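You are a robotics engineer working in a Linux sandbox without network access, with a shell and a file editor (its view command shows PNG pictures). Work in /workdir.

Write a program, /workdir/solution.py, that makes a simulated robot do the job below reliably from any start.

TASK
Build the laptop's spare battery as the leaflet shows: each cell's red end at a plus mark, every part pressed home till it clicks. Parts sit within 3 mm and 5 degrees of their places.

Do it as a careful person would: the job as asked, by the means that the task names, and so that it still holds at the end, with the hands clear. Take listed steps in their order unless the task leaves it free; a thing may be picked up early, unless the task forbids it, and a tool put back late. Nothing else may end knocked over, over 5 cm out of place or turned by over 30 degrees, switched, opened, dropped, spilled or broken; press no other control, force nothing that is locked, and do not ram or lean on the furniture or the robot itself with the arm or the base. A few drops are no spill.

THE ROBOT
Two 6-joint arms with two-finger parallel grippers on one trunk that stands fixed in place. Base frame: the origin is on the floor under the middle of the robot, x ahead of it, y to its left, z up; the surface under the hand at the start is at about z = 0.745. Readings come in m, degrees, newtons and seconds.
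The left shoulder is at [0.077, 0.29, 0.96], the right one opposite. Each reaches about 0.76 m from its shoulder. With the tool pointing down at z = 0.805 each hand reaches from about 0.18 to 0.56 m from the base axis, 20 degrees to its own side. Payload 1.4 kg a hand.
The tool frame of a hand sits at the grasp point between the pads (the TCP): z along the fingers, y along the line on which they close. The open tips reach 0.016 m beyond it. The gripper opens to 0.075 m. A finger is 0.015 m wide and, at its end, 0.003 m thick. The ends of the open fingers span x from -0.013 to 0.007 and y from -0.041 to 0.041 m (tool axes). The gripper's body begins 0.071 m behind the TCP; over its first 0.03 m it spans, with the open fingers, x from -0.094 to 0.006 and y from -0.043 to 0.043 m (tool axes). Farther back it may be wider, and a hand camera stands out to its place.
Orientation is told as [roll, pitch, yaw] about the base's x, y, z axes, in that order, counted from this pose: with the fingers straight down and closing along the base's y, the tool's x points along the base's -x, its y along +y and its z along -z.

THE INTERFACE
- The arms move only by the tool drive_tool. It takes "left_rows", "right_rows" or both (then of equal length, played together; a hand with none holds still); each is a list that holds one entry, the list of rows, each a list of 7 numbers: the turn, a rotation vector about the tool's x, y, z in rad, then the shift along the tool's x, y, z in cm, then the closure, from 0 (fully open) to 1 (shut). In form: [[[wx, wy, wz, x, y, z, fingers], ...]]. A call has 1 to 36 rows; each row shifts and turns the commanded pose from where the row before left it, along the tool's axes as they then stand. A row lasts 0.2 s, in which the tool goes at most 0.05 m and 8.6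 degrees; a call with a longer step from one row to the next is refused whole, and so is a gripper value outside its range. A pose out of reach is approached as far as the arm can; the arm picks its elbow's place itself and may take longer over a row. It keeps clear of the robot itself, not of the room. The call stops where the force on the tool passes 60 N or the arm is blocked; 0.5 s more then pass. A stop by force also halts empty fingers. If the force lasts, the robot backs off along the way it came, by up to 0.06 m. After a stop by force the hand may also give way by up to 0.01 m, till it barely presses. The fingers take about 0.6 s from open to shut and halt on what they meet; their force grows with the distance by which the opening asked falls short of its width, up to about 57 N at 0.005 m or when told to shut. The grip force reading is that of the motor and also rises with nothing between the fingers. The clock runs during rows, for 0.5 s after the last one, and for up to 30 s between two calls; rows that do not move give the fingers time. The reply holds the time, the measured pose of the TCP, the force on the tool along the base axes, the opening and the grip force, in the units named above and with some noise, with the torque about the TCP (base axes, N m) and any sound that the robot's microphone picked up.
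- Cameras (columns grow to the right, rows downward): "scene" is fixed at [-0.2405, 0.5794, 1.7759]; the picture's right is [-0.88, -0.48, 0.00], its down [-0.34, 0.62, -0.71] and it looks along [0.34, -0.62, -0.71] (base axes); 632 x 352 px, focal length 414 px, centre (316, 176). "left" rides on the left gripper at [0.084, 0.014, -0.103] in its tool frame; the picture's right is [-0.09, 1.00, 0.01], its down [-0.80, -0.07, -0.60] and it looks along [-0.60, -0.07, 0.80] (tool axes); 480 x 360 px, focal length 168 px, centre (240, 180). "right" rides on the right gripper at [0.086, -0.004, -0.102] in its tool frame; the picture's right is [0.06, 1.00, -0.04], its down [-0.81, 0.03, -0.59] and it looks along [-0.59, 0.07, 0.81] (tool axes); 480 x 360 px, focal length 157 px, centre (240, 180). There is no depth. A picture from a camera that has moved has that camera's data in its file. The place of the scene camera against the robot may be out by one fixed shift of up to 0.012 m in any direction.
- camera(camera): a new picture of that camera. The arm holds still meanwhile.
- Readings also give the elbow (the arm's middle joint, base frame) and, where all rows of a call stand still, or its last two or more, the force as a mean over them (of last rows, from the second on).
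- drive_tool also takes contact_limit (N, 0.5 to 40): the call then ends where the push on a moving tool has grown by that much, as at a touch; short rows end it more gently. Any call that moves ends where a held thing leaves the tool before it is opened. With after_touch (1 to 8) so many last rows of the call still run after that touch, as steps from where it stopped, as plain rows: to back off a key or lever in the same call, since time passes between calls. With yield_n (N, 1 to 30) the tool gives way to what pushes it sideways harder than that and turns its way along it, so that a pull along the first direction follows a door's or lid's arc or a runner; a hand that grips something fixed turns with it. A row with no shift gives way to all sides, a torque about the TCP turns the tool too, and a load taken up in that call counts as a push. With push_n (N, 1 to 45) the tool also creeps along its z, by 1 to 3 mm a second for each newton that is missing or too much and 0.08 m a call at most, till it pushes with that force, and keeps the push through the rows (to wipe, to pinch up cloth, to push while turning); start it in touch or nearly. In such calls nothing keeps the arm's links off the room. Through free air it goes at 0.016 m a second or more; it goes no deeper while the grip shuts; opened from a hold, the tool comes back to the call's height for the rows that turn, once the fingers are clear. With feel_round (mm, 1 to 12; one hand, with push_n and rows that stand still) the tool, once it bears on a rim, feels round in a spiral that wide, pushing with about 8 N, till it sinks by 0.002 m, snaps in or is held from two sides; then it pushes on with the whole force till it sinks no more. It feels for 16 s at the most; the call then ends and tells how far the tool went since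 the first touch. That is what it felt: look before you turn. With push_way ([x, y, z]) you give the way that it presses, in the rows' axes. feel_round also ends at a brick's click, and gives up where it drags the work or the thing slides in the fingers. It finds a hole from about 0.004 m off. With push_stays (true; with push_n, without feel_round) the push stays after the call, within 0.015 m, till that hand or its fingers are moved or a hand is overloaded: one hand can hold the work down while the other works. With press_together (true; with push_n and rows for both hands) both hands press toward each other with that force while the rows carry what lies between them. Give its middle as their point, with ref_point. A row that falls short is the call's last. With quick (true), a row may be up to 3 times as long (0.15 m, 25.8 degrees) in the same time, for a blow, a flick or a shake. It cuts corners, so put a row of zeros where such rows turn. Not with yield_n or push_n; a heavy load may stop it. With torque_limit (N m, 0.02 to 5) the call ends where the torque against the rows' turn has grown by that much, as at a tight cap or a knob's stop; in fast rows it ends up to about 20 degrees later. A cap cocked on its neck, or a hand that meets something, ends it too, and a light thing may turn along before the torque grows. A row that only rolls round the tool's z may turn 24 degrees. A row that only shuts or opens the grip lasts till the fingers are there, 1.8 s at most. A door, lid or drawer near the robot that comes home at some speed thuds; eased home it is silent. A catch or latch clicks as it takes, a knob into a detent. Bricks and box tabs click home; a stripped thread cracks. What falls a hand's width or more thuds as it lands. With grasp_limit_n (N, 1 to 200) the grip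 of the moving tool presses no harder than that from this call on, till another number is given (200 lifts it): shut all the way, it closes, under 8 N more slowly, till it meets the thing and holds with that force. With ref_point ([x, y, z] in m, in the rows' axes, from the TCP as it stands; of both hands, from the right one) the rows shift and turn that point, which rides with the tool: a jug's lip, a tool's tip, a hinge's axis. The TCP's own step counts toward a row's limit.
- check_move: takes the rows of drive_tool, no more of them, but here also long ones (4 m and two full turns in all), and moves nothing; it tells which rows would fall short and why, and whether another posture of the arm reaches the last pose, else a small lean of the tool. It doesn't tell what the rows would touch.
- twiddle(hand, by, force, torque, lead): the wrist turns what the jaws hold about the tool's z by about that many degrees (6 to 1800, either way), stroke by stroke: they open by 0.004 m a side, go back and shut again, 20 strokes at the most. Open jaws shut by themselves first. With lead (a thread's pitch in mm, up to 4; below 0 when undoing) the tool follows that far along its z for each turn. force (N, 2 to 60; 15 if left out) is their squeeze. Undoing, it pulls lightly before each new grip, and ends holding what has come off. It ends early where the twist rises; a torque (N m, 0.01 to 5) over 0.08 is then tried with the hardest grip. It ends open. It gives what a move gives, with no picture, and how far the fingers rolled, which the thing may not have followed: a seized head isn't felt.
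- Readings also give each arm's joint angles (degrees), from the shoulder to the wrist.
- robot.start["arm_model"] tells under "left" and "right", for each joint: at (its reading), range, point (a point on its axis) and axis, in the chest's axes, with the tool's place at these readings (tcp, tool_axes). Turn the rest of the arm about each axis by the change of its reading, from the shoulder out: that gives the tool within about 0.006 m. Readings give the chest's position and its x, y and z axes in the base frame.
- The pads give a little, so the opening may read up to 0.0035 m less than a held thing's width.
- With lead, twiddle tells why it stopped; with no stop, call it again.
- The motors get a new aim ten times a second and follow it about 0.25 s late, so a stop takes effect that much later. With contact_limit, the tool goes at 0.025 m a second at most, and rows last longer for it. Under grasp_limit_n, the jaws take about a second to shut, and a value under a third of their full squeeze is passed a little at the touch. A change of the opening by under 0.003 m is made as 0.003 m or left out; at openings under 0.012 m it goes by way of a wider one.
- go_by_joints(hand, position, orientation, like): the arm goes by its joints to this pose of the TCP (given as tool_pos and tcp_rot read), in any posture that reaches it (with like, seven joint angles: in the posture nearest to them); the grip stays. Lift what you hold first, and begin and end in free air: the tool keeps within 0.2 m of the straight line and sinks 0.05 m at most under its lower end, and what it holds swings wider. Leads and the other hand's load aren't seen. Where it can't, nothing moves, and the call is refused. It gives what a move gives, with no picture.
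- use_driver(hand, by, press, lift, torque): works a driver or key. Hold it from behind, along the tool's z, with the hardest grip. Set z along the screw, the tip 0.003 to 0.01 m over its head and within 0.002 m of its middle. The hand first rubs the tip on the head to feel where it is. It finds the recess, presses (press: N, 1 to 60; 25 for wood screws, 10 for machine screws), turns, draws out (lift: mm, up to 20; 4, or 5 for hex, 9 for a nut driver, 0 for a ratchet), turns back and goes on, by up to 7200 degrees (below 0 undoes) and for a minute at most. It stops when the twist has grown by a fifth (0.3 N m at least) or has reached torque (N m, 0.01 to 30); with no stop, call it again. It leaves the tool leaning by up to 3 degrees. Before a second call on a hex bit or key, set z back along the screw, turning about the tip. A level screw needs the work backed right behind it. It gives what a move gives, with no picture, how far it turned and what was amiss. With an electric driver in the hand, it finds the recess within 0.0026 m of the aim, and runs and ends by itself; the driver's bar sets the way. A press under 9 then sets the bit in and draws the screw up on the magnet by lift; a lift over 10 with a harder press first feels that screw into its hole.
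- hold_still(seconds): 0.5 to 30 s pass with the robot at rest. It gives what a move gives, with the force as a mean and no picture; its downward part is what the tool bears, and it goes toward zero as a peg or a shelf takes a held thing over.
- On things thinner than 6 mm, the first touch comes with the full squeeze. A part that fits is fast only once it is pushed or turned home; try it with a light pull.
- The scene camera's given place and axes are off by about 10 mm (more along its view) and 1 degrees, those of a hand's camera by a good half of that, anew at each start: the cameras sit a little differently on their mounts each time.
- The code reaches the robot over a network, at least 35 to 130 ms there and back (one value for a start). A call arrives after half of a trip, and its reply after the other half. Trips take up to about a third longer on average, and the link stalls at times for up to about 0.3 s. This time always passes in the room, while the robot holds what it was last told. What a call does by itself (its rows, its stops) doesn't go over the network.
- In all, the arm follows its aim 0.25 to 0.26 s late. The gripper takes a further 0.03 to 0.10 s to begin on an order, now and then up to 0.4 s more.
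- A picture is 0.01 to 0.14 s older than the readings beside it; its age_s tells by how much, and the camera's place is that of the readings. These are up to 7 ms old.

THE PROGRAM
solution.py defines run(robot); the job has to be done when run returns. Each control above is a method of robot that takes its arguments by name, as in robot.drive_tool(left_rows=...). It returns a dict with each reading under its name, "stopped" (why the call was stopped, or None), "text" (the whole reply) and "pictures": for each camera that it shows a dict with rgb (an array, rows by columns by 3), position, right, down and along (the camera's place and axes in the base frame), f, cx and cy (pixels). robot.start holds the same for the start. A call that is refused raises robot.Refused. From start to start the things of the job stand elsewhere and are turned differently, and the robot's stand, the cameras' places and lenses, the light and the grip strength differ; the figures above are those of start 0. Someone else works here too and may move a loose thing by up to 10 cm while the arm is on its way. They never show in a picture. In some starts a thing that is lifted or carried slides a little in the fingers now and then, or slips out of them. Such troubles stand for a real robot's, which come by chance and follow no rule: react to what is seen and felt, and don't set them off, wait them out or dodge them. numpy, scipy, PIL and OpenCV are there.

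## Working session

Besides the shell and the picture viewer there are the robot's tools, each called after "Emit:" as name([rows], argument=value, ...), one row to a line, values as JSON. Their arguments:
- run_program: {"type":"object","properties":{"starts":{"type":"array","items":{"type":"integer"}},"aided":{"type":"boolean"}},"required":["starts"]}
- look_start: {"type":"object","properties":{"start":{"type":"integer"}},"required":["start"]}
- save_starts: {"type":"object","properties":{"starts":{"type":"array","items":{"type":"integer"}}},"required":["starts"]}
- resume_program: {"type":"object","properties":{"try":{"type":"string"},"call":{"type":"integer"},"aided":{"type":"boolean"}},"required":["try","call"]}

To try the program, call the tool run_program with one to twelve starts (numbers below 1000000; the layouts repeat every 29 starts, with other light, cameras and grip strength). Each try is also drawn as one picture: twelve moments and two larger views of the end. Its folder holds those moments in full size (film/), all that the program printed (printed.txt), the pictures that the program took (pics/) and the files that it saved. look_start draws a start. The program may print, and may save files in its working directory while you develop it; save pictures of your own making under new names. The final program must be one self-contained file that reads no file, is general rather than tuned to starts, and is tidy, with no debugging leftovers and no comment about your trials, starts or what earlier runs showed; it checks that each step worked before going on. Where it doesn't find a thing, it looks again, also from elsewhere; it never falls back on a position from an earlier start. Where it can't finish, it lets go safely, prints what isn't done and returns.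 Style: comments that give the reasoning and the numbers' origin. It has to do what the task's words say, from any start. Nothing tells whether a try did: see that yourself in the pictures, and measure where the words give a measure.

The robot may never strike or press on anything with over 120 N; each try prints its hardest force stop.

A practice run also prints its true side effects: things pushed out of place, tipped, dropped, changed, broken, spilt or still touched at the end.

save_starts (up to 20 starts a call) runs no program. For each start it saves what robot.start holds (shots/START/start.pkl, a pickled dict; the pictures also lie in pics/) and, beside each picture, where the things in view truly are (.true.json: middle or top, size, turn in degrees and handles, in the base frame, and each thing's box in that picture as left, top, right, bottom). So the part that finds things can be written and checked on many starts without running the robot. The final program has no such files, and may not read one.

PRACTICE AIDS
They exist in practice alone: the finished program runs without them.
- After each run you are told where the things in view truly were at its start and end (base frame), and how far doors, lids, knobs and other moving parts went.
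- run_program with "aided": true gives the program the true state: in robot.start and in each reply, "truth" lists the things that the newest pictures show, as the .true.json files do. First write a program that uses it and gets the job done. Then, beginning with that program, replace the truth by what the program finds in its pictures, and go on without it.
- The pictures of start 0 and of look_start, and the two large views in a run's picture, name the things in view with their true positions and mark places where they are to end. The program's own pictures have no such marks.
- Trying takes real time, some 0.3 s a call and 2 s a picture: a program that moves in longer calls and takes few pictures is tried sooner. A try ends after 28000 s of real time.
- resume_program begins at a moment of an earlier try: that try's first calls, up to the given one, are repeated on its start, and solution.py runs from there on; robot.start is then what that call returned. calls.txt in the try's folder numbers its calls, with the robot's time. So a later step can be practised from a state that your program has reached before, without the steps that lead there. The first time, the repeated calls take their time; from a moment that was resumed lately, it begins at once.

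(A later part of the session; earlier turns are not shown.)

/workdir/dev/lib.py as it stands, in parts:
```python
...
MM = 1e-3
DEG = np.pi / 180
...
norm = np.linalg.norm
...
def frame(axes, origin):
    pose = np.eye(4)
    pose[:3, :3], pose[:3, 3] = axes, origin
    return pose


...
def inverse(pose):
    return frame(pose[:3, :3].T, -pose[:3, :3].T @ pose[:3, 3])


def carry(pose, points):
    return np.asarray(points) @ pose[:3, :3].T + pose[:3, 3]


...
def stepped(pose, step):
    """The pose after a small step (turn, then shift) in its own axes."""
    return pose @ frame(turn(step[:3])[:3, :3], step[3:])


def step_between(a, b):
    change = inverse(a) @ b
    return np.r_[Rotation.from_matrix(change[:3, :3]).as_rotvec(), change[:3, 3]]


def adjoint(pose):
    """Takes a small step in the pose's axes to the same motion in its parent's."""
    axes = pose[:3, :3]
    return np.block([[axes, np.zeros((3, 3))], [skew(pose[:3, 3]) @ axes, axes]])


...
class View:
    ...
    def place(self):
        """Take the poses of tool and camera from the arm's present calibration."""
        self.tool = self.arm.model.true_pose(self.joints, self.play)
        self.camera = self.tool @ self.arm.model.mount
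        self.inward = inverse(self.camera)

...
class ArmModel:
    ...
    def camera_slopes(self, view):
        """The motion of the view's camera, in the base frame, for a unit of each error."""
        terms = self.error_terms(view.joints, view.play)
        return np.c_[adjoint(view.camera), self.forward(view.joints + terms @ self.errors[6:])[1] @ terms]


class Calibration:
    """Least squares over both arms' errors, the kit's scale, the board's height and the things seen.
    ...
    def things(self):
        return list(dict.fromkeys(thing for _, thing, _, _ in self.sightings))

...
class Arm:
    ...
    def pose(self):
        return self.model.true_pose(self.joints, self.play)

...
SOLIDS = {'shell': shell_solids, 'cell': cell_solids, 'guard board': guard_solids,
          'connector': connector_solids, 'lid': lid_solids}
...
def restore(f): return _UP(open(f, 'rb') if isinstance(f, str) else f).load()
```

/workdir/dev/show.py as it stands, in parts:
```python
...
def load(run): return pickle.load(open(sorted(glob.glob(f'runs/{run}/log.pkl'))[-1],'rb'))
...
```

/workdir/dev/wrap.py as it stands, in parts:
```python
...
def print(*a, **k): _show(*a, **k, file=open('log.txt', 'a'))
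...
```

```bash
cd /workdir && cat src/70_bench.py
```

```text
# ---------------------------------------------------------------- looking round the bench

class Bench:
    """What is known of the things on the bench, and how the arms move over it and look at it."""

    def __init__(self, robot):
        self.arms = Arm(robot, 'left'), Arm(robot, 'right')
        self.calibration = Calibration([arm.model for arm in self.arms])
        self.things, self.seated, self.shell, self.plus_ends = [], [], None, (1,) * 6
        self.jig = shift([.44, 0, self.board]) @ turn(-90 * DEG * Z)  # straight ahead, till the shell is seen

    @property
    def board(self):
        return self.calibration.board

    @property
    def unit(self):
        """The length of a millimetre of the shapes."""
        return self.calibration.scale * MM

    def shape_of(self, kind):
        solids = SOLIDS[kind]()
        if kind == 'shell':
            solids = shell_solids(self.plus_ends)
            solids += [(carry(seat, corners) / self.unit, material)
                       for thing, seat in self.seated for _, corners, material in thing.shape.solids]
        return Shape(solids, self.calibration.scale, gap=2. if kind in ('shell', 'lid') else 1.)

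    def loose(self, kind):
        return [thing for thing in self.things if thing.kind == kind]

    def besides(self, thing):
        """The known things other than this one or an earlier sighting of it."""
        return [other for other in self.things
                if other.kind != thing.kind or thing.kind == 'cell' and apart(other.pose, thing.pose) > 14 * MM]

    def others(self, thing):
        return [(other.shape, other.pose) for other in self.besides(thing)]

    def learn(self, thing):
        self.things = [*self.besides(thing), thing]
        if thing.kind == 'shell':
            self.shell = thing

    # ---- moving over the bench

    def room(self, arm, pose):
        """Above zero where the arm reaches the pose with its hand and load clear of trunk and leaflet."""
        ahead = arm.outline(pose)[:, 0]
        return min(arm.model.margin(pose) - 3, (ahead.min() - .15) * 200, (self.jig[0, 3] + .19 - ahead.max()) * 200)

    def height(self, arm, pose):
        """Millimetres from the board up to the hand and its load."""
        return (arm.outline(pose)[:, 2].min() - self.board) / MM

    def cross(self, arm, goal):
        """Go by way of 50 mm over the board; nothing on it is higher than 35 mm."""
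        rise, sink = (max(0, 50 - self.height(arm, pose)) for pose in (arm.pose, goal))
        if rise > 5:
            arm.withdraw(rise)
        arm.swing(raised(goal, sink), lambda pose: self.room(arm, pose))
        if sink > 0:
            arm.steer(goal)

    def park(self, arm):
        if not arm.parked:
            self.cross(arm, shift([.3, .46 * arm.sign, 1.]) @ FINGERS_DOWN)
            arm.parked = True

    def travel(self, arm, goal):
        self.park(self.arms[arm is self.arms[0]])
        arm.parked = False
        self.cross(arm, goal)

    def look_at(self, arm, target, distance, yaw, lean=(0, 0)):
        """A view with the target in the free upper half of the picture, from as near to the wish as may be."""
        outward = heading(target - arm.model.base)
        changes = itertools.product(range(-20, 50, 5), range(-180, 180, 10))
        for pitch, spin in sorted(changes, key=lambda change: abs(change[0]) + .6 * abs(change[1])):
            pose = (turn(outward * Z) @ turn(-pitch * DEG * Y) @ turn((arm.sign * yaw + spin) * DEG * Z)
                    @ turn(np.r_[lean, 0] * (arm.sign, 1, 1) * DEG) @ FINGERS_DOWN)
            pose[:3, 3] = target - carry(pose, arm.model.mount[:3, 3] + distance * np.array([-.28, 0, .96]))
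            if self.room(arm, pose) > 0 and self.height(arm, pose) > 36:
                self.travel(arm, pose)
                return arm.look()
        raise Trouble('there is no place to look from')

    # ---- recognising things

    def match(self, view, thing, cov):
        others = self.others(thing)
        fit = Fit(view, thing.shape, thing.pose, cov, others, seek(view, thing.shape, thing.pose, cov, others)[1])
        fit.marks = marks_match(view, thing.shape, fit.pose, *MARKS[thing.kind], others)
        return fit

    def watch(self, view, thing, degrees=.3, millimetres=.6):
        """Refine a thing's pose, which may have drifted by about that much.  Tells whether it is still there."""
        fit = self.match(view, thing, thing.cov + doubt(thing.pose, degrees, millimetres))
        note(' watch', view.n, thing.kind, fit.share, fit.marks, step_between(thing.pose, fit.pose) / U)
        if fit.share > .55:
            thing.pose, thing.cov = fit.pose, fit.cov
        return fit.share > .55

    def places(self, view, kind):
        """Likely places on or near the board (0.8 by 0.3 m) that no known part takes up."""
        taken = [(thing.shape, self.shell.pose @ seat) for thing, seat in self.seated if kind != 'shell']
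        taken += [(thing.shape, thing.pose) for thing in self.things if thing.kind not in (kind, 'shell')]
        return [place for place in sweep(view, kind, self.board, self.calibration.scale)
                if (abs(carry(inverse(self.jig), place[:3, 3]) + .04 * Y)[:2] < (.5, .23)).all()
                and all(shape.distance(carry(inverse(pose), [place[:3, 3]])) > 3 * MM for shape, pose in taken)]

    def census(self, view, kind):
        """Note the shell, the lid or the cells in the view.  Tells whether there were any."""
        shape, found = self.shape_of(kind), []
        for place, half_turns in itertools.product(self.places(view, kind)[:8 if kind == 'cell' else 4], (0, 1)):
            guess = frame(place[:3, :3], [*place[:2, 3], self.board - shape.low[2]]) @ turn(np.pi * half_turns * Z)
            cov = doubt(guess, 3, (6, 6, 12)) if kind == 'shell' else doubt(guess, (.3, 2, 5), (5, 4, 4), guess)
            fit = self.match(view, Thing(kind, shape, guess), cov)
            note(' census', view.n, kind, fit.share, fit.marks, fit.pose[:3, 3] / MM)
            if fit.share > .62 and fit.marks > (.6 if kind != 'shell' else -1 if self.seated else .2):
                found.append(fit)
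        for fit in sorted(found, key=lambda fit: fit.share + fit.marks):
            self.learn(Thing(kind, shape, fit.pose, fit.cov))
        return bool(found)

    def identify(self, arm, kind, place):
        """Look closely at a small part from side after side, till one pose explains the pictures best."""
        sample = Thing(kind, self.shape_of(kind), place)
        for count, yaw in enumerate((20, -70, 110, -25, 65), 1):
            view = self.look_at(arm, place[:3, 3], .165, yaw)
            if count == 1:
                near = [other for other in self.places(view, kind) if apart(other, place) < 25 * MM]
                spot = np.r_[np.mean([other[:2, 3] for other in near[:2] or [place]], 0), self.board]
                poses = [sample.resting(up, spot, angle * DEG) for up in UPS[kind] for angle in range(0, 360, 30)]
                merits = {Thing(kind, sample.shape, pose, doubt(pose, (2, 2, 10), (6, 6, 5))): 0 for pose in poses}
            for rival in merits:
                fit = self.match(view, rival, rival.cov + doubt(rival.pose, .5, 1.5))
                rival.pose, rival.cov = fit.pose, fit.cov
                merits[rival] += fit.share + fit.marks
            ranked = []
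            for rival in sorted(merits, key=merits.get, reverse=True):
                if all(norm(step_between(rival.pose, other.pose)[:3]) > 20 * DEG for other in ranked):
                    ranked.append(rival)
            merits = {rival: merits[rival] for rival in ranked[:12]}
            best, second = merits[ranked[0]], merits[ranked[1]]
            note(' identify', view.n, kind, np.array(list(merits.values()))[:4] * 10, ranked[0].pose[2, :3], ranked[0].pose[:3, 3] / MM)
            if best < .6 * count:
                break
            if count > 1 and best > .75 * count + .4 and best > second + .35:
                self.learn(ranked[0])
                return True
        return False

    def lookouts(self, side):
        """Targets and yaws whose views together cover the board's left (1) or right (-1) half."""
        return [(carry(self.jig, (-x * side, y, 0)), yaw)
                for x, y, yaw in ((.28, -.1, 0), (.28, .04, 0), (.34, -.03, 70), (.2, -.06, -50))]

    def search(self, kind, near):
        """Look for a loose thing of the kind: round the given point first, then all over the board."""
        near = np.r_[near[:2], self.board]
        lookouts = sorted(self.lookouts(1) + self.lookouts(-1), key=lambda lookout: norm(lookout[0] - near))
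        for target, yaw in [(near, 20), (near - .09 * X, 20), (near + .09 * X, 20), *lookouts]:
            arm = next((arm for arm in self.arms if arm.held), self.arms[int(target[1] < 0)])
            view = self.look_at(arm, target, .3, yaw)
            if kind in ('guard board', 'connector'):
                if any(self.identify(arm, kind, place) for place in self.places(view, kind)[:2]):
                    return
            elif self.census(view, kind):
                return
        raise Trouble(f'no {kind} was found')

    # ---- calibrating

    def sight(self, view, thing, degrees, millimetres):
        """Add a view of a thing at rest to the calibration.  Tells whether it was there."""
        fit = self.match(view, thing, doubt(thing.pose, degrees, millimetres))
        note(' sight', view.n, thing.kind, fit.share, fit.marks)
        if fit.share > .55:
            self.calibration.add(view, thing, fit)
        return fit.share > .55

    def measure_fingers(self, views):
        """The fingers stay put in the picture, so the brighter values of many views show them on a clean ground."""
        view = copy.copy(views[-1])
        view.rgb = np.percentile([other.rgb for other in views], 75, axis=0).astype('f4')
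        shape, view.fingers = view.fingers, Shape([block((0, 2), (0, 2), (-300, -302), FINGER)])
        cov = doubt(view.tool, .4, (3, 3, 6), view.camera)
        fit = Fit(view, shape, view.tool, cov, first=seek(view, shape, view.tool, cov, tries=4000)[1])
        note('fingers', fit.share, step_between(view.tool, fit.pose)[3:] / MM)
        self.calibration.add_fingers(view, fit)

    def calibrate(self, arm):
        """View the shell from postures that differ in every joint, then the parts on the arm's own side."""
        views = []
        for yaw, distance, *lean in ((35, .29, 0, 0), (60, .2, 0, -15), (100, .2, 15, 0), (70, .18, -15, -20),
                                     (20, .18, 20, 15), (-20, .21, -20, -25), (-50, .17, 0, 0), (-95, .19, 15, 10),
                                     (-55, .19, 0, -30)):
            view = self.look_at(arm, self.shell.pose[:3, 3], distance, yaw, lean)
            if not self.sight(view, self.shell, *((2, 6) if views else (3, 16))) and self.census(view, 'shell'):
                self.sight(view, self.shell, 1, 2)
            self.calibration.solve(2)
            views.append(view)
        self.measure_fingers(views)
        self.calibration.solve()
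        kind = 'cell' if arm.sign > 0 else 'lid'
        views = [self.look_at(arm, target, .28, yaw) for target, yaw in self.lookouts(arm.sign)[::-1]]
        for view in views:
            self.census(view, kind)
        for view, thing in itertools.product(views, self.loose(kind)):
            self.sight(view, thing, 2, 4)
        self.calibration.solve(4)
        note(arm.side, arm.model.errors / np.r_[[DEG] * 3, [MM] * 3, [DEG] * 9], self.calibration.scale * 100, self.board / MM, self.shell.pose[2, 3] / MM)

    def read_plus_marks(self):
        """In each bay the plus mark is the redder one of the two."""
        spots = np.array([[(x + 24 * way, y, 2.4) for way in (1, -1)] for x, y in cell_bays()]) * self.unit
        redness = sum(np.log(view.colours(view.pixels(carry(thing.pose, spots))) + 15) @ KEYS[RED]
                      for view, thing, _, _ in self.calibration.sightings if thing.kind == 'shell')
        note('plus', redness[:, 0] - redness[:, 1])
        self.plus_ends = np.where(redness[:, 0] > redness[:, 1], 1, -1)

    def survey(self):
        self.search('shell', self.jig[:3, 3])
        self.jig = self.shell.pose
        for arm in self.arms:
            self.calibrate(arm)
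        self.read_plus_marks()
        for thing in self.things:
            thing.shape = self.shape_of(thing.kind)
```

```bash
cd /workdir && cat src/80_job.py; cat dev/x4.py; cat dev/ed.py dev/show.py dev/c.py
```

```text
# ---------------------------------------------------------------- the job

TIP = 16 * MM  # from the TCP to the fingertips
STEEPEST = 37  # degrees of tilt at which the gripper's body or its camera comes down to the tips' level

# Grips on each kind: the part's axis along which the fingers close, its width there, the point
# between the pads and how far the tips reach beyond it (mm).
GRIPS = {'cell': [(Y, 18.2, 0 * Z, 2.5)], 'lid': [(Y, 55.3, 1 * Z, 4)],
         'guard board': [(Y, 19.6, 2.5 * Z, 2.5), (X, 12, 3 * Z, 2.5)],
         'connector': [(Y, 22, 2.5 * Z, 1.5), (X, 14.3, 2.5 * Z, 1.5), (Z, 17.7, 0 * Z, 1)]}
# Heights over its seat (mm) at which each kind first meets the shell, and at which it rests on its catch.
ENTRY = {'cell': 15, 'guard board': 11, 'connector': 9, 'lid': 7}
CATCH = {'cell': 6, 'guard board': 2, 'connector': 3, 'lid': 2}


class Grip:
    def __init__(self, arm, axis, width, middle, depth, tilt):
        self.arm, self.width = arm, width
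        down = -X if axis[2] else -Z
        upright = frame(np.c_[np.cross(axis, down), axis, down], middle)
        self.tool = upright @ turn(tilt * DEG * Y) @ shift((depth - TIP) * Z)  # in the part's frame

    def tool_at(self, pose, roll=0):
        """The tool's pose on a part at that pose, with the hand leaning sideways by `roll` degrees."""
        return turned(pose, roll * DEG * np.cross((pose @ self.tool)[:3, 1], -Z)) @ self.tool


def tilt_of(tool):
    """Degrees by which the tool is pitched from the vertical about the line on which it closes."""
    return np.arctan2(tool[2, 0], -tool[2, 2]) / DEG


def release_pose(thing, spot, hold):
    """The tool's pose for setting a thing down, and by how many degrees the thing has to tip over from there."""
    tool = spot @ inverse(hold)
    excess = tilt_of(tool) - np.clip(tilt_of(tool), 2 - STEEPEST, STEEPEST - 2)
    pose = turned(spot, -excess * DEG * tool[:3, 1])
    lowest = [carry(each, thing.shape.points)[:, 2].min() for each in (spot, pose)]
    return shift(Z * (lowest[0] - lowest[1])) @ pose @ inverse(hold), abs(excess)


class Job(Bench):

    def seats(self):
        """The kinds and their seats in the shell, in the leaflet's order."""
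        seats = [('cell', (x, y, 11.5), way) for (x, y), way in zip(cell_bays(), self.plus_ends)]
        seats += [('guard board', (95.8, 0, 13), 1), ('connector', (115.2, 0, 11.2), 1), ('lid', (0, 0, 14), 1)]
        return [(kind, frame(np.diag([way, way, 1]), np.multiply(at, self.unit))) for kind, at, way in seats]

    # ---- planning

    def grips(self, thing):
        tilts = range(-180, 180, 12) if len(UPS[thing.kind]) > 1 else range(-30, 31, 10)
        return [Grip(arm, axis * way, width * self.unit, middle * self.unit, depth * self.unit, tilt)
                for axis, width, middle, depth in GRIPS[thing.kind]
                for arm, way, tilt in itertools.product(self.arms, (1, -1), tilts)]

    def clearance(self, thing, tool, opening):
        """Millimetres from the hand to the nearest other thing."""
        points = carry(tool, hand_points(opening))
        return min((shape.distance(carry(inverse(pose), points)) / MM for shape, pose in self.others(thing)
                    if apart(pose, tool) < shape.high[0] + .16), default=99)

    def effort(self, thing, grip, tool):
        """The cost of having the tool there: upright, well within reach and with room round the fingers is best."""
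        if abs(tilt_of(tool)) > STEEPEST or abs(tool[2, 1]) > .4:
            return np.inf
        if min(self.room(grip.arm, tool), self.room(grip.arm, raised(tool, 50))) < 0:
            return np.inf
        clear = self.clearance(thing, tool, grip.width + 4 * MM)
        if clear < -1:
            return np.inf
        return (tilt_of(tool) / 15)**2 + 10 * abs(tool[2, 1]) + 10 / (clear + 2) + 10 / grip.arm.model.margin(tool)

    def best_roll(self, thing, grip, pose, rolls):
        """(cost, roll) with the first of the sideways leans that works."""
        costs = ((self.effort(thing, grip, grip.tool_at(pose, roll)), roll) for roll in rolls)
        return next((item for item in costs if item[0] < np.inf), (np.inf, 0))

    def free_places(self, thing):
        """Places for setting a thing down, on the bare strip of the board between the jig and the robot."""
        places = [np.r_[carry(self.jig, (x, y, 0))[:2], self.board]
                  for y in (-.105, -.14) for x in (0, .08, -.07, .16, .24)]
        points = [place + 10 * MM * Z for place in places]
        gaps = [min(shape.distance(carry(inverse(pose), [point])) for shape, pose in self.others(thing)) for point in points]
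        return [place for place, gap in zip(places, gaps) if gap > min(.055, max(gaps) - MM)]

    def spots(self, thing, up):
        for place, yaw in itertools.product(self.free_places(thing)[:5], range(0, 360, 30)):
            spot = thing.resting(up, place, heading(self.jig[:3, 0]) + yaw * DEG)
            points = carry(spot, thing.shape.points[::5])
            if all(shape.distance(carry(inverse(pose), points)) > 12 * MM for shape, pose in self.others(thing)):
                yield spot

    def release_effort(self, thing, grip, spot):
        tool, tipping = release_pose(thing, spot, inverse(grip.tool))
        if tipping > {'guard board': 36, 'connector': 24}.get(thing.kind, 0):  # they fall back from 54 and 39 degrees
            return np.inf
        return self.effort(thing, grip, tool) + tipping / 10

    def direct_plans(self, thing, seat):
        """For each grip: (cost of picking, roll there, cost at the seat, roll there)."""
        rolls = (0, 10, -10, 20, -20)
        return {grip: self.best_roll(thing, grip, thing.pose, rolls)
                + self.best_roll(thing, grip, self.shell.pose @ seat, rolls[:3 if thing.kind == 'cell' else 1])
                for grip in self.grips(thing)}

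    def plan(self, thing, seat):
        """The next move toward the seat: (grip, roll in picking, roll at the seat, spot on the board or None).

        A thing goes by way of the board when it has to be turned over, turned round or handed on.
        """
        direct = self.direct_plans(thing, seat)
        plans = [(pick + put, grip, roll, last_roll, None) for grip, (pick, roll, put, last_roll) in direct.items()]
        firsts, seconds = ([grip for grip in direct if direct[grip][n] < np.inf] for n in (0, 2))
        least = sum(min(costs[n] for costs in direct.values()) for n in (0, 2))
        if not min(plan[0] for plan in plans) < least + 7:
            for up in UPS[thing.kind]:
                for spot in self.spots(thing, up) if up[2] == 1 or up[2] > thing.pose[2, 2] + .5 else ():
                    rest = 100 if up[2] < 1 else min((self.effort(thing, grip, grip.tool_at(spot)) + direct[grip][2]
                                                      for grip in seconds), default=np.inf)
                    plans += [(direct[grip][0] + self.release_effort(thing, grip, spot) + 6 + min(rest, 50) * (2 - up[2]),
                               grip, direct[grip][1], 0, spot) for grip in firsts]
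        cost, *plan = min(plans, key=lambda plan: plan[0])
        note('PLAN', thing.kind, cost, least, plan[0].arm.side, plan[0].tool[:3, 1], tilt_of(plan[0].tool_at(thing.pose)), plan[1], plan[2], plan[3] is not None)
        if cost == np.inf:
            raise Trouble(f'no hand can take the {thing.kind} where it lies')
        return plan

    # ---- handling

    def confirm(self, view, thing, degrees=.3, millimetres=.6):
        """Like watch, but a thing that has gone is forgotten, so that it will be searched for."""
        if not self.watch(view, thing, degrees, millimetres) and not self.watch(view, thing, 4, 5):
            self.forget(thing)
            raise Trouble(f'the {thing.kind} is not where it was')

    def forget(self, thing):
        self.things.remove(thing)
        self.lost = thing

    def watch_held(self, arm):
        """Measure how the thing sits in the fingers; it may have slid or swung between the pads."""
        view, thing = arm.look(), arm.held
        still = self.match(view, thing, thing.cov + doubt(thing.pose, .2, .2))
        slid = self.match(view, thing, thing.cov + doubt(thing.pose, (1, 7, 1), (4, .5, 2), view.tool))
        change = abs(step_between(still.pose, slid.pose))
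        far = change[:3].max() > 3 * DEG or change[3:].max() > 2 * MM
        fit = slid if slid.share > still.share + (0 if far else .08) else still
        note(' held', view.n, still.share, slid.share, fit is slid, step_between(thing.pose, still.pose) / U, step_between(thing.pose, slid.pose) / U)
        if fit.share < .4:
            raise Trouble(f'the {thing.kind} is not seen in the fingers')
        thing.pose, thing.cov, arm.hold = fit.pose, fit.cov, inverse(view.tool) @ fit.pose
        return view

    def pick(self, thing, grip, roll):
        arm = grip.arm
        slack = next((slack for slack in (14, 9) if self.clearance(thing, grip.tool_at(thing.pose, roll), grip.width + slack * MM) > 2), 5)
        arm.set_opening(grip.width + slack * MM)
        self.travel(arm, raised(grip.tool_at(thing.pose, roll), 50))
        self.confirm(arm.look(), thing, (.5, .5, 3), (3, 3, 1))
        arm.descend(grip.tool_at(thing.pose, roll), (30, 20))
        self.confirm(arm.look(), thing)
        note('  z', (thing.pose[2, 3] - self.board) / self.unit)
        goal = grip.tool_at(thing.pose, roll)
        arm.descend(goal, (12,))
        arm.settle(raised(goal, 12), slack / 6)
        arm.descend(goal, (5, 1))
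        arm.settle(goal, 1.5)
        for _ in range(3):
            arm.set_opening(0, grasp_limit_n=40)
            note(' grip', arm.opening / MM, grip.width / MM, step_between(goal, arm.pose) / U)
            if arm.opening < grip.width + 1.5 * MM:
                break
            arm.set_opening(grip.width + slack * MM)  # the tips met a rail beside the thing: try a little higher
            arm.creep_up(1.5)
        if not -3.5 * MM < arm.opening - grip.width < 1.5 * MM:  # the pads give by up to 3.5 mm
            arm.set_opening(grip.width + slack * MM)
            self.forget(thing)
            raise Trouble(f'the fingers did not close on the {thing.kind}')
        # The pads centre the thing and square it; along them it stays as it lay.
        miss = step_between(arm.pose, goal) * (0, 1, 0, 1, 0, 1)
        arm.held, arm.grip, arm.hold = thing, grip, stepped(np.eye(4), miss) @ inverse(grip.tool)
        thing.cov = doubt(arm.hold, (.7, 2, .7), (1.5, .6, .6))
        arm.withdraw(45)
        self.watch_held(arm)

    def release(self, arm, slack):
        thing = arm.held
        thing.pose, arm.held = arm.pose @ arm.hold, None
        thing.cov = doubt(thing.pose, 2, 1.5)
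        arm.set_opening(arm.grip.width + slack * MM)
        arm.withdraw(22)

    def set_down(self, arm, spot):
        thing = arm.held
        tool, tipping = release_pose(thing, spot, arm.hold)
        self.travel(arm, raised(tool, 25))
        arm.descend(tool, (10, 4, 1))
        arm.settle(tool, 3)
        self.release(arm, 12)
        thing.pose, thing.cov = spot, doubt(spot, (.5, .5, 4), (4, 4, 1))
        if tipping:  # see how it has come to lie
            self.forget(thing)

    def find_seat(self, arm, view, degrees, millimetres):
        if not self.watch(view, self.shell, degrees, millimetres) and not self.watch(view, self.shell, 2, 5):
            self.lost = self.shell
            raise Trouble('the shell is not where it was')

    def insert(self, arm, seat, roll):
        """Lower the held thing into its pocket, till it rests on its catch, and let go."""
        def goal():
            return turned(self.shell.pose @ seat, roll * DEG * np.cross(arm.grip.tool_at(self.shell.pose @ seat)[:3, 1], -Z)) @ shift(bias) @ inverse(arm.hold)

        def offset():
            return step_between(self.shell.pose @ seat, arm.pose @ arm.hold)

        thing, bias = arm.held, np.zeros(3)
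        entry, catch = ENTRY[thing.kind], CATCH[thing.kind]
        aside = -self.shell.pose[:3, 1] * (.075 if thing.kind == 'lid' else 0)  # from right above, the lid hides the shell
        self.travel(arm, shift(aside) @ raised(goal(), entry + 24))
        self.find_seat(arm, self.watch_held(arm), .5, 2)
        if thing.kind == 'lid':
            arm.line(raised(goal(), entry + 24))
        for attempt in range(4):
            arm.descend(goal(), (entry + 14, entry + 7))
            view = self.watch_held(arm)
            if thing.kind != 'lid':
                self.find_seat(arm, view, .3, .6)
            arm.settle(raised(goal(), entry + 2.5), .5)
            note('  over', offset() / U, tell(self, thing, seat))
            if thing.kind == 'cell':
                arm.descend(goal(), (entry - 2, entry - 5))
                self.watch_held(arm)
                note('  in', offset() / U, tell(self, thing, seat))
                if abs(offset()[1]) < 3 * DEG:
                    arm.descend(goal(), (catch + 1,))
                    break
                bias[0] += .7 * MM * np.sign(offset()[1])
            else:
                arm.descend(goal(), np.arange(entry - 1, catch - 1, -2.5))
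                note('  in', offset() / U, arm.force, tell(self, thing, seat))
                arm.push(5)
                note('  p5', offset() / U, arm.force, tell(self, thing, seat))
                if offset()[5] > (catch + 1) * MM:
                    arm.push(9, feel_round=3)
                    note('  felt', offset() / U, arm.force, tell(self, thing, seat))
                if offset()[5] < (catch + 1.5) * MM:
                    break
            arm.withdraw(16)
        else:
            raise Trouble(f'the {thing.kind} did not go into its pocket')
        self.release(arm, 5)

    def lies_in(self, thing, seat):
        """Whether the thing lies square in its pocket, on its catch or below."""
        local = inverse(self.shell.pose @ seat) @ thing.pose
        note('  lies', thing.kind, step_between(np.eye(4), local) / U, tell(self, thing, seat)) if norm(local[:3, 3]) < .03 else 0
        return (local[0, 0] > np.cos(5 * DEG) and (thing.kind == 'cell' or local[2, 2] > np.cos(7 * DEG))
                and norm(local[:2, 3]) < 3 * MM and local[2, 3] < (CATCH[thing.kind] + 3) * MM)

    def press(self, thing, seat):
        """Press on the thing's top with the fingertips, harder and harder, till it clicks."""
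        def cost(grip):
            tool = grip.tool_at(self.shell.pose @ seat)
            return self.effort(thing, grip, tool) + norm(step_between(grip.arm.pose, tool)[:3]) / 2 + grip.arm.parked

        width = {'cell': 6, 'lid': 30}.get(thing.kind, 9) * MM
        grip = min((Grip(arm, way * Y, width, thing.shape.high[2] * Z, 0, tilt)
                    for arm, way, tilt in itertools.product(self.arms, (1, -1), range(-30, 31, 10))), key=cost)
        arm, catch = grip.arm, CATCH[thing.kind]
        self.travel(arm, raised(grip.tool_at(self.shell.pose @ seat), 28))
        view = arm.look()
        if thing.kind != 'lid':
            self.find_seat(arm, view, .5, 2)
        self.confirm(view, thing, 2, 2)
        if not self.lies_in(thing, seat):
            raise Trouble(f'the {thing.kind} lies askew')
        arm.set_opening(width)
        arm.descend(grip.tool_at(self.shell.pose @ seat), (catch + 10, catch + 4))
        arm.settle(raised(grip.tool_at(self.shell.pose @ seat), catch + 3), 1)
        for newtons in (8, 16, 26, 36, 45):
            arm.push(newtons)
            note('  press', newtons, arm.force, step_between(grip.tool_at(self.shell.pose @ seat), arm.pose) / U, tell(self, thing, seat))
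            if self.clicked():
                break
        arm.withdraw(28)
        arm.set_opening(.035)
        view = arm.look()
        if thing.kind != 'lid':
            self.find_seat(arm, view, .5, 1.5)
        thing.pose = self.shell.pose @ seat
        self.confirm(view, thing, 2, 2)
        if not self.lies_in(thing, seat) or not self.clicked():
            raise Trouble(f'the {thing.kind} did not click home')

    def clicked(self):
        return any(arm.clicks for arm in self.arms)

    def put_away(self, arm):
        """Set down what the hand holds, wherever that is easiest."""
        thing = arm.held
        if thing and arm.opening < arm.grip.width - 5 * MM:
            thing.pose, arm.held = arm.pose @ arm.hold, None
            self.forget(thing)
        elif thing:
            spots = [spot for up in UPS[thing.kind] for spot in self.spots(thing, up)]
            self.set_down(arm, min(spots, key=lambda spot: self.release_effort(thing, arm.grip, spot)))

    def advance(self, kind, seat):
        """One move toward having a part of that kind in the seat.  Tells whether it is home."""
        for arm in self.arms:
            self.put_away(arm)
        if self.lost:
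            lost, self.lost = self.lost, None
            self.search(lost.kind, lost.pose[:3, 3])
        if not self.loose(kind):
            self.search(kind, self.lookouts(1 if kind == 'cell' else -1)[0][0])
        things = [thing for thing in self.loose(kind) if apart(thing.pose, self.shell.pose @ seat) < .03] or self.loose(kind)
        thing = things[0] if len(things) == 1 else min(things, key=lambda thing: min(
            pick + put for pick, _, put, _ in self.direct_plans(thing, seat).values()))
        if not self.lies_in(thing, seat):
            grip, roll, last_roll, spot = self.plan(thing, seat)
            self.pick(thing, grip, roll)
            if spot is not None:
                self.set_down(grip.arm, spot)
                return False
            self.insert(grip.arm, seat, last_roll)
        self.press(thing, seat)
        self.things.remove(thing)
        self.seated.append((thing, seat))
        self.shell.shape = self.shape_of('shell')
        return True

    def install(self, kind, seat):
        for arm in self.arms:
            arm.clicks = 0
        self.lost, failures = None, []
        for _ in range(6):
            try:
                if self.advance(kind, seat):
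                    return
            except Trouble as trouble:
                note('TROUBLE', trouble)
                failures.append(str(trouble))
        raise Trouble('; '.join(dict.fromkeys(failures)))


def run(robot):
    job = Job(robot)
    job.survey()
    for kind, seat in job.seats():
        note('=====', kind, checkpoint(job))
        job.install(kind, seat)
    for arm in job.arms:
        job.park(arm)
def experiment(robot):
    job = Job(robot); job.survey(); note(checkpoint(job)); T = []
    def touch(arm, xy, z0):
        yaw = heading(np.r_[xy, 0] - arm.model.base)
        g = shift([*xy, z0 + TIP]) @ turn(yaw * Z) @ FINGERS_DOWN
        if job.room(arm, g) < 0: return
        arm.set_opening(.008); job.travel(arm, raised(g, 25)); arm.descend(g, (14, 9)); out = []
        for i in range(14):
            arm.nudge(-1.5 * MM * Z); out.append(((arm.pose[2, 3] - TIP) / MM, arm.force[2]))
            if arm.force[2] > 5: break
        note('touch', arm.side, np.array(xy) * 1e3, z0 / MM, *np.array(out[-7:])); T.append((arm.side, xy, out)); arm.withdraw(30); arm.set_opening(.075)
    for arm in job.arms[::-1]:
        touch(arm, carry(job.jig, (0, -.08, 0))[:2], job.board)
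        if arm.sign < 0:
            for kind in ('guard board', 'connector'):
                try: job.search(kind, job.lookouts(-1)[0][0])
                except Trouble as e: note(e)
        things = job.loose('cell')[:3] if arm.sign > 0 else job.loose('lid') + job.loose('guard board') + job.loose('connector')
        for t in things:
            for yaw in (-80, -20, 40, 100):
                v = job.look_at(arm, t.pose[:3, 3], .17, yaw); job.sight(v, t, 2, 3)
    note(checkpoint(job)); pickle.dump(T, open('touch.pkl', 'wb'))
def sub(f,*pairs):
    s=open(f).read()
    for a,b in zip(pairs[::2],pairs[1::2]):
        assert s.count(a)==1,(s.count(a),a)
        s=s.replace(a,b)
    open(f,'w').write(s)
def between(f,a,b,new):
    s=open(f).read();i=s.index(a);j=s.index(b,i+1) if b else len(s)
    open(f,'w').write(s[:i]+new+s[j:])
"""python3 -m dev.show RUN  n1,n2..|all [zoom] [crop]  -> v/a.png overlays of the last fits on each picture"""
import os;os.environ['OPENBLAS_NUM_THREADS']='1'
import sys,pickle,glob,types
from dev.lib import *
from dev.mont import mont
np.set_printoptions(suppress=True,linewidth=200,precision=2)
def load(run): return pickle.load(open(sorted(glob.glob(f'runs/{run}/log.pkl'))[-1],'rb'))
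_K={k:(lambda s:s.high-s.low)(Shape(f())) for k,f in SOLIDS.items()}
def kind_of(size):
    k=min(_K,key=lambda k:norm(_K[k]-size));return k if norm(_K[k]-size)<.004 else None
def calls(L): return [e for e in L if e[0] not in('view','fit')]
class Fake:
    def __init__(s,start): s.start=start
def views(L,job=None):
    job=job or Job(Fake(L[0][2]));C=calls(L);out={}
    for e in L:
        if e[0]=='view':
            d=e[1];arm=job.arms[d['side']=='right'];arm.joints,arm.play,arm.opening=d['joints'],d['play'],d['opening'];arm.model.errors=d['errors'].copy()
            v=View(arm,C[d['n']][2]['pictures'][d['side']]);v.n=d['n'];v.truth=C[d['n']][2].get('truth');out[v.n]=v
    return job,out
def overlay(v,items,k=2,box=None):
    x0,y0,x1,y1=box or (0,0,480,270)
    im=cv2.resize(np.clip(v.rgb,0,255).astype('u1')[y0:y1,x0:x1],None,fx=k,fy=k,interpolation=cv2.INTER_CUBIC)
    for j,(sh,pose) in enumerate(items):
        o=Outline(v,sh,pose,items[:j]+items[j+1:])
        for x,y in (o.pixels-(x0,y0)+.5)*k-.5: cv2.circle(im,(int(round(x)),int(round(y))),0 if k<5 else 1,[(0,255,255),(255,255,0),(0,255,0)][j%3],-1)
    cv2.putText(im,str(getattr(v,'n','')),(3,16),0,.6,(255,255,255),2)
    return im
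if __name__=='__main__':
    L=load(sys.argv[1]);job,V=views(L);k=float(sys.argv[3]) if len(sys.argv)>3 else 1
    ns=list(V) if sys.argv[2]=='all' else [n for n in V if any(int(a.split('-')[0])<=n<=int(a.split('-')[-1]) for a in sys.argv[2].split(','))]
    ims=[]
    for n in ns:
        v=V[n];it={}
        for e in L:
            if e[0]=='fit' and e[1]['n']==n and kind_of(e[1]['size']) and not os.environ.get('RAW'):
                d=e[1];kd=kind_of(d['size']);p=v.camera@inverse(d['camera'])@d['pose']
                if kd not in it or d['share']>=it[kd][2]-.03: it[kd]=(Shape(SOLIDS[kd](),d['scale']),p,d['share'])
        box=tuple(map(int,sys.argv[4].split(','))) if len(sys.argv)>4 else None
        ims.append(overlay(v,[a[:2] for a in it.values()],k,box))
    mont(ims,'v/a.png',max(1,min(len(ims),1950//ims[0].shape[1])),1,rot=False)
from dev.show import *
C=calls(load(sys.argv[1]))
for n in range(int(sys.argv[2]),min(len(C),int(sys.argv[3])+1)):
    e=C[n];r=e[2]
    if e[0]=='drive_tool':
        k=list(e[1]);s=k[0][:-5];rows=np.array(e[1][k[0]][0]);p=np.array(r[s+'_tool_pos'])
        T=[t for t in r.get('truth',[]) if t['name'].split()[-1] in('cell','connector','lid') or t['name']=='guard board'];t=min(T,key=lambda t:norm(t['centre']-p)) if T else None
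        print(n,s[0],{a:e[1][a] for a in k[1:]} or '',len(rows),(rows.sum(0)[3:6]*10).round(1),r['time'],(p*1e3).round(1),r[s+'_tcp_rot'],r[s+'_grip_width'],r[s+'_contact_force'],t and (t['centre'],t['yaw'],t['tilt']))
```

```bash
cd /workdir && cat dev/tr.py && ls runs/018_start1 runs/018_start4 runs/018_start5 runs/018_start7 && python3 - <<'P'
import json,glob
for s in (1,4,5,7):
    f=glob.glob(f'shots/{s}/**/*scene*.true.json',recursive=True)[0]
    T=json.load(open(f))
    T=T if isinstance(T,list) else T.get('things',T)
    print(s)
    for t in T: print('  ',t['name'],t.get('centre'),t.get('size'),t.get('yaw'),t.get('tilt'))
P
```

```text
import json,glob
from dev.show import *
def truth(s):
    T=[]
    for f in glob.glob(f'shots/{s}/pics/*true.json'):
        for t in json.load(open(f))['things']:
            if not any(u['name']==t['name'] and u['centre']==t['centre'] for u in T): T.append(t)
    return T
if __name__=='__main__':
    D={}
    for s in range(20):
        T=truth(s);sh=[t for t in T if 'shell' in t['name']][0];W=shift(sh['centre'])@turn(sh['yaw']*DEG*Z)
        for t in T: D.setdefault(t['name'],[]).append([*carry(inverse(W),t['centre'])[:2]*1e3,(t['yaw']-sh['yaw']+180)%360-180,t['tilt'],t['size'][0]/sh['size'][0]*248])
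        l=[t for t in T if 'lid' in t['name']][0]
        print(s,sh['centre'],sh['size'][0],sh['foot_top_z'][0],sh['tilt'],'lid',l['foot_top_z'],l['tilt'],l['yaw'],len(T))
    for k,v in D.items(): print(k,np.min(v,0),np.max(v,0))
runs/018_start1:
calls.txt
film
film.png
log.pkl
log.txt
pics
printed.txt
solution.py
state175.pkl
state64.pkl
touch.pkl

runs/018_start4:
calls.txt
film
film.png
log.pkl
log.txt
pics
printed.txt
solution.py
state182.pkl
state64.pkl
touch.pkl

runs/018_start5:
calls.txt
film
film.png
log.pkl
log.txt
pics
printed.txt
solution.py
state187.pkl
state68.pkl
touch.pkl

runs/018_start7:
calls.txt
film
film.png
log.pkl
log.txt
pics
printed.txt
solution.py
state63.pkl
1
   battery cell [0.375, 0.365, 0.758] [0.061, 0.017, 0.017] 42.0 0
   battery cell [0.419, 0.338, 0.758] [0.061, 0.017, 0.017] 85.0 0
   battery cell [0.535, 0.363, 0.758] [0.061, 0.017, 0.017] 91.0 0
   battery cell [0.381, 0.187, 0.758] [0.061, 0.017, 0.017] -43.0 0
   battery cell [0.452, 0.171, 0.758] [0.061, 0.017, 0.017] -53.0 0
   battery cell [0.498, 0.258, 0.758] [0.061, 0.017, 0.017] -5.0 0
   guard board [0.306, -0.281, 0.757] [0.017, 0.037, 0.014] 109.0 0
   battery connector [0.414, -0.219, 0.756] [0.013, 0.021, 0.016] -144.0 90
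   battery lid [0.499, -0.262, 0.758] [0.237, 0.052, 0.017] 78.0 0
   water bottle [0.039, 0.697, 0.951] [0.064, 0.064, 0.213] 43.0 0
   lid [0.039, 0.697, 1.054] [0.032, 0.032, 0.013] 43.0 0
   teal battery work board [0.446, 0.007, 0.746] [0.789, 0.313, 0.014] -94.0 0
   battery shell [0.485, 0.005, 0.758] [0.232, 0.047, 0.016] -94.0 0
4
   battery cell [0.293, 0.33, 0.766] [0.061, 0.017, 0.017] 91.0 2
   battery cell [0.349, 0.331, 0.766] [0.061, 0.017, 0.017] -89.0 2
   battery cell [0.402, 0.4, 0.766] [0.061, 0.017, 0.017] -128.0 9
   battery cell [0.294, 0.242, 0.766] [0.061, 0.017, 0.017] 91.0 2
   battery cell [0.351, 0.244, 0.766] [0.061, 0.017, 0.017] -89.0 2
   battery cell [0.503, 0.239, 0.766] [0.061, 0.017, 0.017] -153.0 27
   guard board [0.257, -0.218, 0.764] [0.017, 0.038, 0.014] 61.0 0
   battery connector [0.32, -0.226, 0.764] [0.014, 0.021, 0.016] -20.0 90
   battery lid [0.413, -0.291, 0.766] [0.238, 0.052, 0.017] -99.0 0
   teal battery work board [0.37, 0.024, 0.754] [0.801, 0.301, 0.015] -89.0 0
   battery shell [0.407, 0.025, 0.766] [0.233, 0.047, 0.016] -89.0 0
5
   battery cell [0.252, 0.303, 0.765] [0.061, 0.017, 0.017] -155.0 9
   battery cell [0.348, 0.308, 0.765] [0.061, 0.017, 0.017] -160.0 27
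   battery cell [0.479, 0.265, 0.765] [0.061, 0.017, 0.017] -177.0 9
   battery cell [0.278, 0.145, 0.766] [0.061, 0.017, 0.017] 87.0 2
   battery cell [0.366, 0.194, 0.765] [0.061, 0.017, 0.017] 73.0 117
   battery cell [0.491, 0.208, 0.765] [0.061, 0.017, 0.017] 7.0 9
   battery connector [0.23, -0.33, 0.764] [0.014, 0.021, 0.016] 0.0 90
   battery lid [0.421, -0.411, 0.766] [0.239, 0.052, 0.017] 96.0 0
   battery shell [0.375, -0.079, 0.765] [0.233, 0.047, 0.016] -93.0 0
   teal battery work board [0.337, -0.077, 0.754] [0.797, 0.3, 0.015] -93.0 0
   battery leaflet [0.694, -0.056, 0.879] [0.42, 0.193, 0.265] -97.0 0
7
   battery cell [0.263, 0.19, 0.768] [0.063, 0.018, 0.018] -92.0 3
   battery cell [0.323, 0.188, 0.768] [0.063, 0.018, 0.018] 88.0 3
   battery cell [0.429, 0.243, 0.768] [0.063, 0.018, 0.018] 43.0 0
   battery cell [0.28, 0.067, 0.768] [0.063, 0.018, 0.018] -104.0 0
   battery cell [0.32, 0.103, 0.768] [0.063, 0.018, 0.018] 88.0 3
   battery cell [0.465, 0.11, 0.768] [0.063, 0.018, 0.018] 45.0 0
   battery connector [0.228, -0.38, 0.767] [0.014, 0.021, 0.017] 125.0 90
   battery lid [0.384, -0.425, 0.769] [0.244, 0.053, 0.018] -9.0 0
   battery shell [0.369, -0.113, 0.768] [0.239, 0.048, 0.017] -92.0 0
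   teal battery work board [0.329, -0.112, 0.756] [0.781, 0.317, 0.015] -92.0 0
   battery leaflet [0.668, -0.218, 0.881] [0.42, 0.193, 0.265] -83.0 0
   hinge pack [0.525, -0.38, 0.63] [0.102, 0.037, 0.015] -47.0 0
   socket pack [0.584, -0.318, 0.631] [0.065, 0.04, 0.016] -44.0 0
```

```bash
cd /workdir && cat > dev/ks.py <<'P'
from dev.show import *
import dev.lib as lib
class C2(Calibration):
    def equations(self):
        for k in self.ks: yield np.array([self.ks[k]-1]), np.eye(1)/(.05 if k!='shell' else 1e-5)**2, {k: np.eye(1)}, False
        S=self.sightings; self.sightings=[]
        yield from Calibration.equations(self)
        self.sightings=S
        for view, thing, local, information in self.sightings:
            seen = view.camera @ frame(local[:3, :3], local[:3, 3] * self.scale*self.ks[thing.kind])
            by_arm = adjoint(inverse(thing.pose)) @ view.arm.model.camera_slopes(view)
            s=np.r_[0, 0, 0, local[:3, :3].T @ local[:3, 3]][:, None]
            slopes = {view.arm.model: by_arm, thing: -np.eye(6),'scale': s, thing.kind:s}
            jitter = by_arm[:, 6:12] * .06 * DEG
            loose = np.linalg.inv(information + np.eye(6)) + jitter @ jitter.T
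            yield step_between(thing.pose, seen), np.linalg.inv(loose), slopes, True
    def solve(self, rounds=3):
        sizes = {'scale': 1, 'board': 1, **{k:1 for k in self.ks},**{model: 15 for model in self.models}, **{t: 6 for t in self.things()}}
        ends = np.cumsum(list(sizes.values()))
        where = {key: slice(end - size, end) for (key, size), end in zip(sizes.items(), ends)}
        for _ in range(rounds):
            normal, pull = np.zeros((ends[-1], ends[-1])), np.zeros(ends[-1])
            for miss, weight, slopes, fallible in self.equations():
                slope = np.zeros((len(miss), ends[-1]))
                for key, part in slopes.items(): slope[:, where[key]] = part
                weight = weight / (1 + fallible * (miss @ weight @ miss) / (3 * len(miss)))
                normal += slope.T @ weight @ slope; pull -= slope.T @ weight @ miss
            step = np.linalg.solve(normal, pull)
            self.scale += step[0]
            for k in self.ks: self.ks[k]+=step[where[k]][0]
            for model in self.models: model.errors += step[where[model]]
            for thing in self.things(): thing.pose = stepped(thing.pose, step[where[thing]])
            for view in {view for view, _, _, _ in self.sightings}: view.place()
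        cov=np.linalg.inv(normal); return {k:np.sqrt(cov[where[k],where[k]][0,0]) for k in self.ks}
for f in ('1/state175','4/state182','5/state187'):
    j=restore(f'runs/018_start{f}.pkl');c=j.calibration;c.__class__=C2;c.ks={k:1. for k in SOLIDS}
    sd=c.solve(6);print(f,c.scale,{k:(round(v,4),round(sd[k],4)) for k,v in c.ks.items()})
    for t in c.things(): print('  ',t.kind,(t.pose[2,3]*1e3).round(1),(carry(t.pose,t.shape.points)[:,2].min()*1e3).round(1),sum(s[1] is t for s in c.sightings))
P
python3 -m dev.ks
```

```text
1/state175 0.9299580555250331 {'shell': (np.float64(1.0), np.float64(0.0)), 'cell': (np.float64(1.0053), np.float64(0.0029)), 'guard board': (np.float64(1.0048), np.float64(0.008)), 'connector': (np.float64(0.9919), np.float64(0.0088)), 'lid': (np.float64(0.9997), np.float64(0.0079))}
   shell 747.3 747.0 18
   cell 753.1 744.5 7
   cell 753.0 744.3 6
   cell 753.5 744.9 4
   cell 753.9 745.0 7
   cell 754.3 745.4 2
   cell 753.5 744.5 2
   lid 752.8 744.3 4
   guard board 755.3 747.9 4
   connector 754.2 747.3 4
4/state182 0.936640728485092 {'shell': (np.float64(1.0), np.float64(0.0)), 'cell': (np.float64(1.004), np.float64(0.0029)), 'guard board': (np.float64(1.0058), np.float64(0.0075)), 'connector': (np.float64(0.9987), np.float64(0.0089)), 'lid': (np.float64(0.995), np.float64(0.003))}
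   shell 756.6 755.9 18
   cell 762.1 753.4 8
   cell 764.3 755.3 2
   cell 764.0 755.3 3
   cell 765.9 757.2 6
   cell 763.7 755.1 7
   cell 764.3 755.7 2
   lid 763.0 753.8 8
   guard board 763.5 756.4 4
   connector 762.0 755.2 4
5/state187 0.9322262312146706 {'shell': (np.float64(1.0), np.float64(0.0)), 'cell': (np.float64(1.0096), np.float64(0.0031)), 'guard board': (np.float64(1.0131), np.float64(0.0069)), 'connector': (np.float64(1.0052), np.float64(0.0084)), 'lid': (np.float64(1.0011), np.float64(0.0031))}
   shell 752.9 752.0 18
   cell 757.6 748.8 8
   cell 760.1 751.4 8
   cell 760.2 751.0 2
   cell 757.7 748.6 7
   cell 760.0 751.1 3
   cell 761.3 752.3 2
   lid 757.4 748.7 8
   guard board 758.3 751.2 4
   connector 757.9 750.8 4
```

```bash
cd /workdir && cat > dev/ks2.py <<'P'
from dev.show import *
for f,b in (('1/state175',749.2),('4/state182',757.4),('5/state187',756.6)):
    j=restore(f'runs/018_start{f}.pkl');c=j.calibration
    print(f,c.scale,[ (m.errors/np.r_[[DEG] * 3, [MM] * 3, [DEG] * 9]).round(1) for m in c.models])
    R={}
    for view,t,local,inf in c.sightings:
        seen=view.camera @ frame(local[:3, :3], local[:3, 3] * c.scale)
        h={'shell':0,'cell':9.1,'lid':8.7,'guard board':7.3,'connector':7.15}[t.kind]*c.scale
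        R.setdefault((t.kind,view.arm.side),[]).append('%d:%.1f'%(norm(local[:3,3])*c.scale*1e3,seen[2,3]*1e3-h-b))
    for k,v in R.items(): print(k,*v)
P
python3 -m dev.ks2
```

```text
1/state175 0.9316046446082648 [array([ 0.1, -0.4, -0.2, -0.2, -3.2, -6.7,  1.2, -0. ,  0.4, -0.4,  1.4,  1.2,  5.6,  7.7, -0.1]), array([ 0.9, -0. , -0.1,  5.2, -6.1, -7.2, -1. ,  0.6, -0.3,  2.6,  0.5,  1.9,  5.4,  8.3, -0.1])]
('shell', 'left') 266:-1.2 193:-1.1 198:-0.7 178:-1.0 180:-0.5 211:-1.0 171:-1.1 194:-0.6 187:-0.6
('cell', 'left') 254:-2.9 251:-3.4 244:-1.7 263:-2.6 234:-2.0 253:-2.1 277:-2.3 244:-2.9 256:-4.0 226:-0.4 282:-2.8 311:-0.6 257:-2.7 280:-1.0 252:-2.0 251:-2.2 168:-3.2 171:-3.3 167:-2.9 167:-1.7 166:-1.9 169:-1.7 168:-1.6 167:-2.7 169:-3.5 172:-3.8 169:-3.0 168:-2.2
('shell', 'right') 294:-2.0 196:-0.8 197:-0.9 176:-0.7 179:-0.7 209:-0.8 166:-0.1 194:-0.5 185:0.1
('lid', 'right') 258:-3.3 249:-3.9 249:-3.6 306:-4.5
('guard board', 'right') 168:0.6 168:0.3 168:0.4 168:1.2
('connector', 'right') 170:-3.0 170:-2.1 167:-1.4 167:-1.2
4/state182 0.9360846792679605 [array([-0.3,  0.1, -0.2, -7.9, -0.4, 13. , -0.1,  0.5, -0.1,  3.9,  1.9,  0.7,  5.5,  8.7, -0.2]), array([-0.1,  0. , -0.1,  0.4, -0.4, -4.4,  0.6,  0.5, -0.2,  2.2, -0.3, -1.7,  8.3,  7.9, -0.1])]
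('shell', 'left') 271:0.4 178:0.5 197:1.2 177:0.6 178:0.8 208:-0.1 170:0.6 187:1.2 187:0.1
('cell', 'left') 294:-2.7 242:-0.3 239:-1.1 250:1.2 266:-1.4 265:-4.3 240:-1.2 233:-2.0 262:-1.6 270:-3.1 241:0.4 303:-2.3 351:-1.1 258:-0.6 244:-0.8 260:-0.9 167:1.2 169:0.3 168:0.7 169:0.3 171:-1.5 171:-1.4 167:-0.2 168:-0.6 169:-1.6 172:-2.7 174:-3.1 171:-0.9
('shell', 'right') 301:0.7 200:0.2 194:1.4 178:0.1 179:0.9 209:0.3 167:1.4 190:0.8 187:0.3
('lid', 'right') 279:-2.2 284:-3.2 276:-1.5 321:-3.0 167:-1.7 169:-1.9 167:-2.2 168:-2.6
('guard board', 'right') 168:1.1 166:2.3 168:1.5 169:0.6
('connector', 'right') 169:-1.3 169:-1.1 168:-1.0 169:-1.1
5/state187 0.9333204654252099 [array([ 0.1,  0.2,  0.1,  1.4, -3.4, -4. , -1.6,  1. , -0.7, -0.1, -1. ,  0.4,  6.9, 10.8, -0.2]), array([ 0.1,  0.3, -0.4,  2.9, -4.2, -5.9, -0. ,  0.1,  0.6, -3.5, -1.6,  1. ,  6.7,  7.4, -0.1])]
('shell', 'left') 270:-2.5 191:-2.1 199:-1.7 178:-2.2 180:-2.2 208:-1.2 171:-1.8 192:-1.4 187:-2.4
('cell', 'left') 289:-4.1 242:-1.4 251:-2.7 293:-3.3 289:-4.4 247:-2.6 274:-2.3 286:-2.3 275:-3.6 274:-2.6 246:-1.4 264:-2.1 347:-3.9 353:-3.4 275:1.3 264:-3.5 279:-1.1 254:-0.3 168:-5.1 169:-3.2 169:-2.6 175:-5.2 171:-4.1 170:-4.5 170:-4.2 173:-5.2 171:-3.4 171:-1.9 169:-2.5 171:-3.9
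('shell', 'right') 296:-1.7 198:-2.2 200:-0.9 180:-2.9 178:-1.1 211:-3.0 170:-1.5 190:-1.5 188:-3.1
('lid', 'right') 300:-6.6 265:-7.2 267:-5.2 349:-9.8 170:-5.3 169:-4.5 167:-4.5 169:-5.7
('guard board', 'right') 170:-1.6 172:-2.7 169:-1.8 169:-1.6
('connector', 'right') 170:-3.8 169:-4.4 170:-4.3 169:-3.4
```

```bash
cd /workdir && grep "sight" runs/018_start5/log.txt | grep lid; cat dev/cu.py | head -30
```

```text
 sight 62 lid 0.93 0.88
 sight 64 lid 1.0 0.92
 sight 66 lid 0.98 0.91
 sight 68 lid 1.0 0.89
 sight 110 lid 0.99 0.86
 sight 113 lid 0.95 0.9
 sight 116 lid 0.99 0.9
 sight 119 lid 0.99 0.88
from dev.tr import *
def closeups(s):
    L=load(f'014_start{s}');job,V=views(L)
    fits=[e[1] for e in L if e[0]=='fit'];scale=fits[-1]['scale']
    L6=load(f'006_start{s}');out=[]
    for a in job.arms: a.opening=.075
    for n,e in enumerate(L6):
        if e[0]=='go':
            for a in job.arms: a.read(e[5])
        if e[0]=='pic' and e[1]!='scene':
            arm=job.arms['right' in e[5]['pictures']];p=e[5]['pictures'][arm.side]
            arm.follow(arm.told_camera(p)@inverse(arm.model.told_mount));v=View(arm,p);v.n=n;out.append(v)
    return job,out,scale
def crop(v,sh,pose,half=30,k=6,lines=True):
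    c=v.pixels(pose[:3,3]).round().astype(int);x0,y0=np.clip(c-half,0,(480-2*half,360-2*half))
    return overlay(v,[(sh,pose)] if lines else [],k,(x0,y0,x0+2*half,y0+2*half))
if __name__=='__main__':
    s=int(sys.argv[1]);job,V,scale=closeups(s);name=sys.argv[2]
    t=[t for t in truth(s) if name in t['name']][0];print(t,scale)
    kind='guard board' if name=='guard' else name
    sh=Shape(SOLIDS[kind](),scale);ims=[]
    V=[v for v in V if v.inside(v.pixels(np.array(t['centre']))) and v.pixels(np.array(t['centre']))[1]<190]
    V=sorted(V,key=lambda v:carry(v.inward,t['centre'])[2])[:9]
    for v in V:
        best=None
        for a in ([t['yaw']] if name=='guard' else range(0,360,30)):
            g=shift(t['centre'])@turn(a*DEG*Z)@(turn(-90*DEG*Y) if name=='connector' else np.eye(4));cov=doubt(g,(.5,.5,8),(5,5,2))
            f=Fit(v,sh,g,cov,(),seek(v,sh,g,cov)[1]);f.m=marks_match(v,sh,f.pose,*((SLOT,CREAM) if name=='connector' else (GOLD,GREEN)))
            if best is None or f.share+f.m>best.share+best.m: best=f
        print(v.n,round(best.share,2),round(best.m,2),best.pose[:3,3]*1e3,heading(best.pose[:3,1])/DEG)
```

```bash
cd /workdir && python3 -m dev.show 018_start5 110,113,116,119 3 90,0,400,220
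```

```text
(no output)
```

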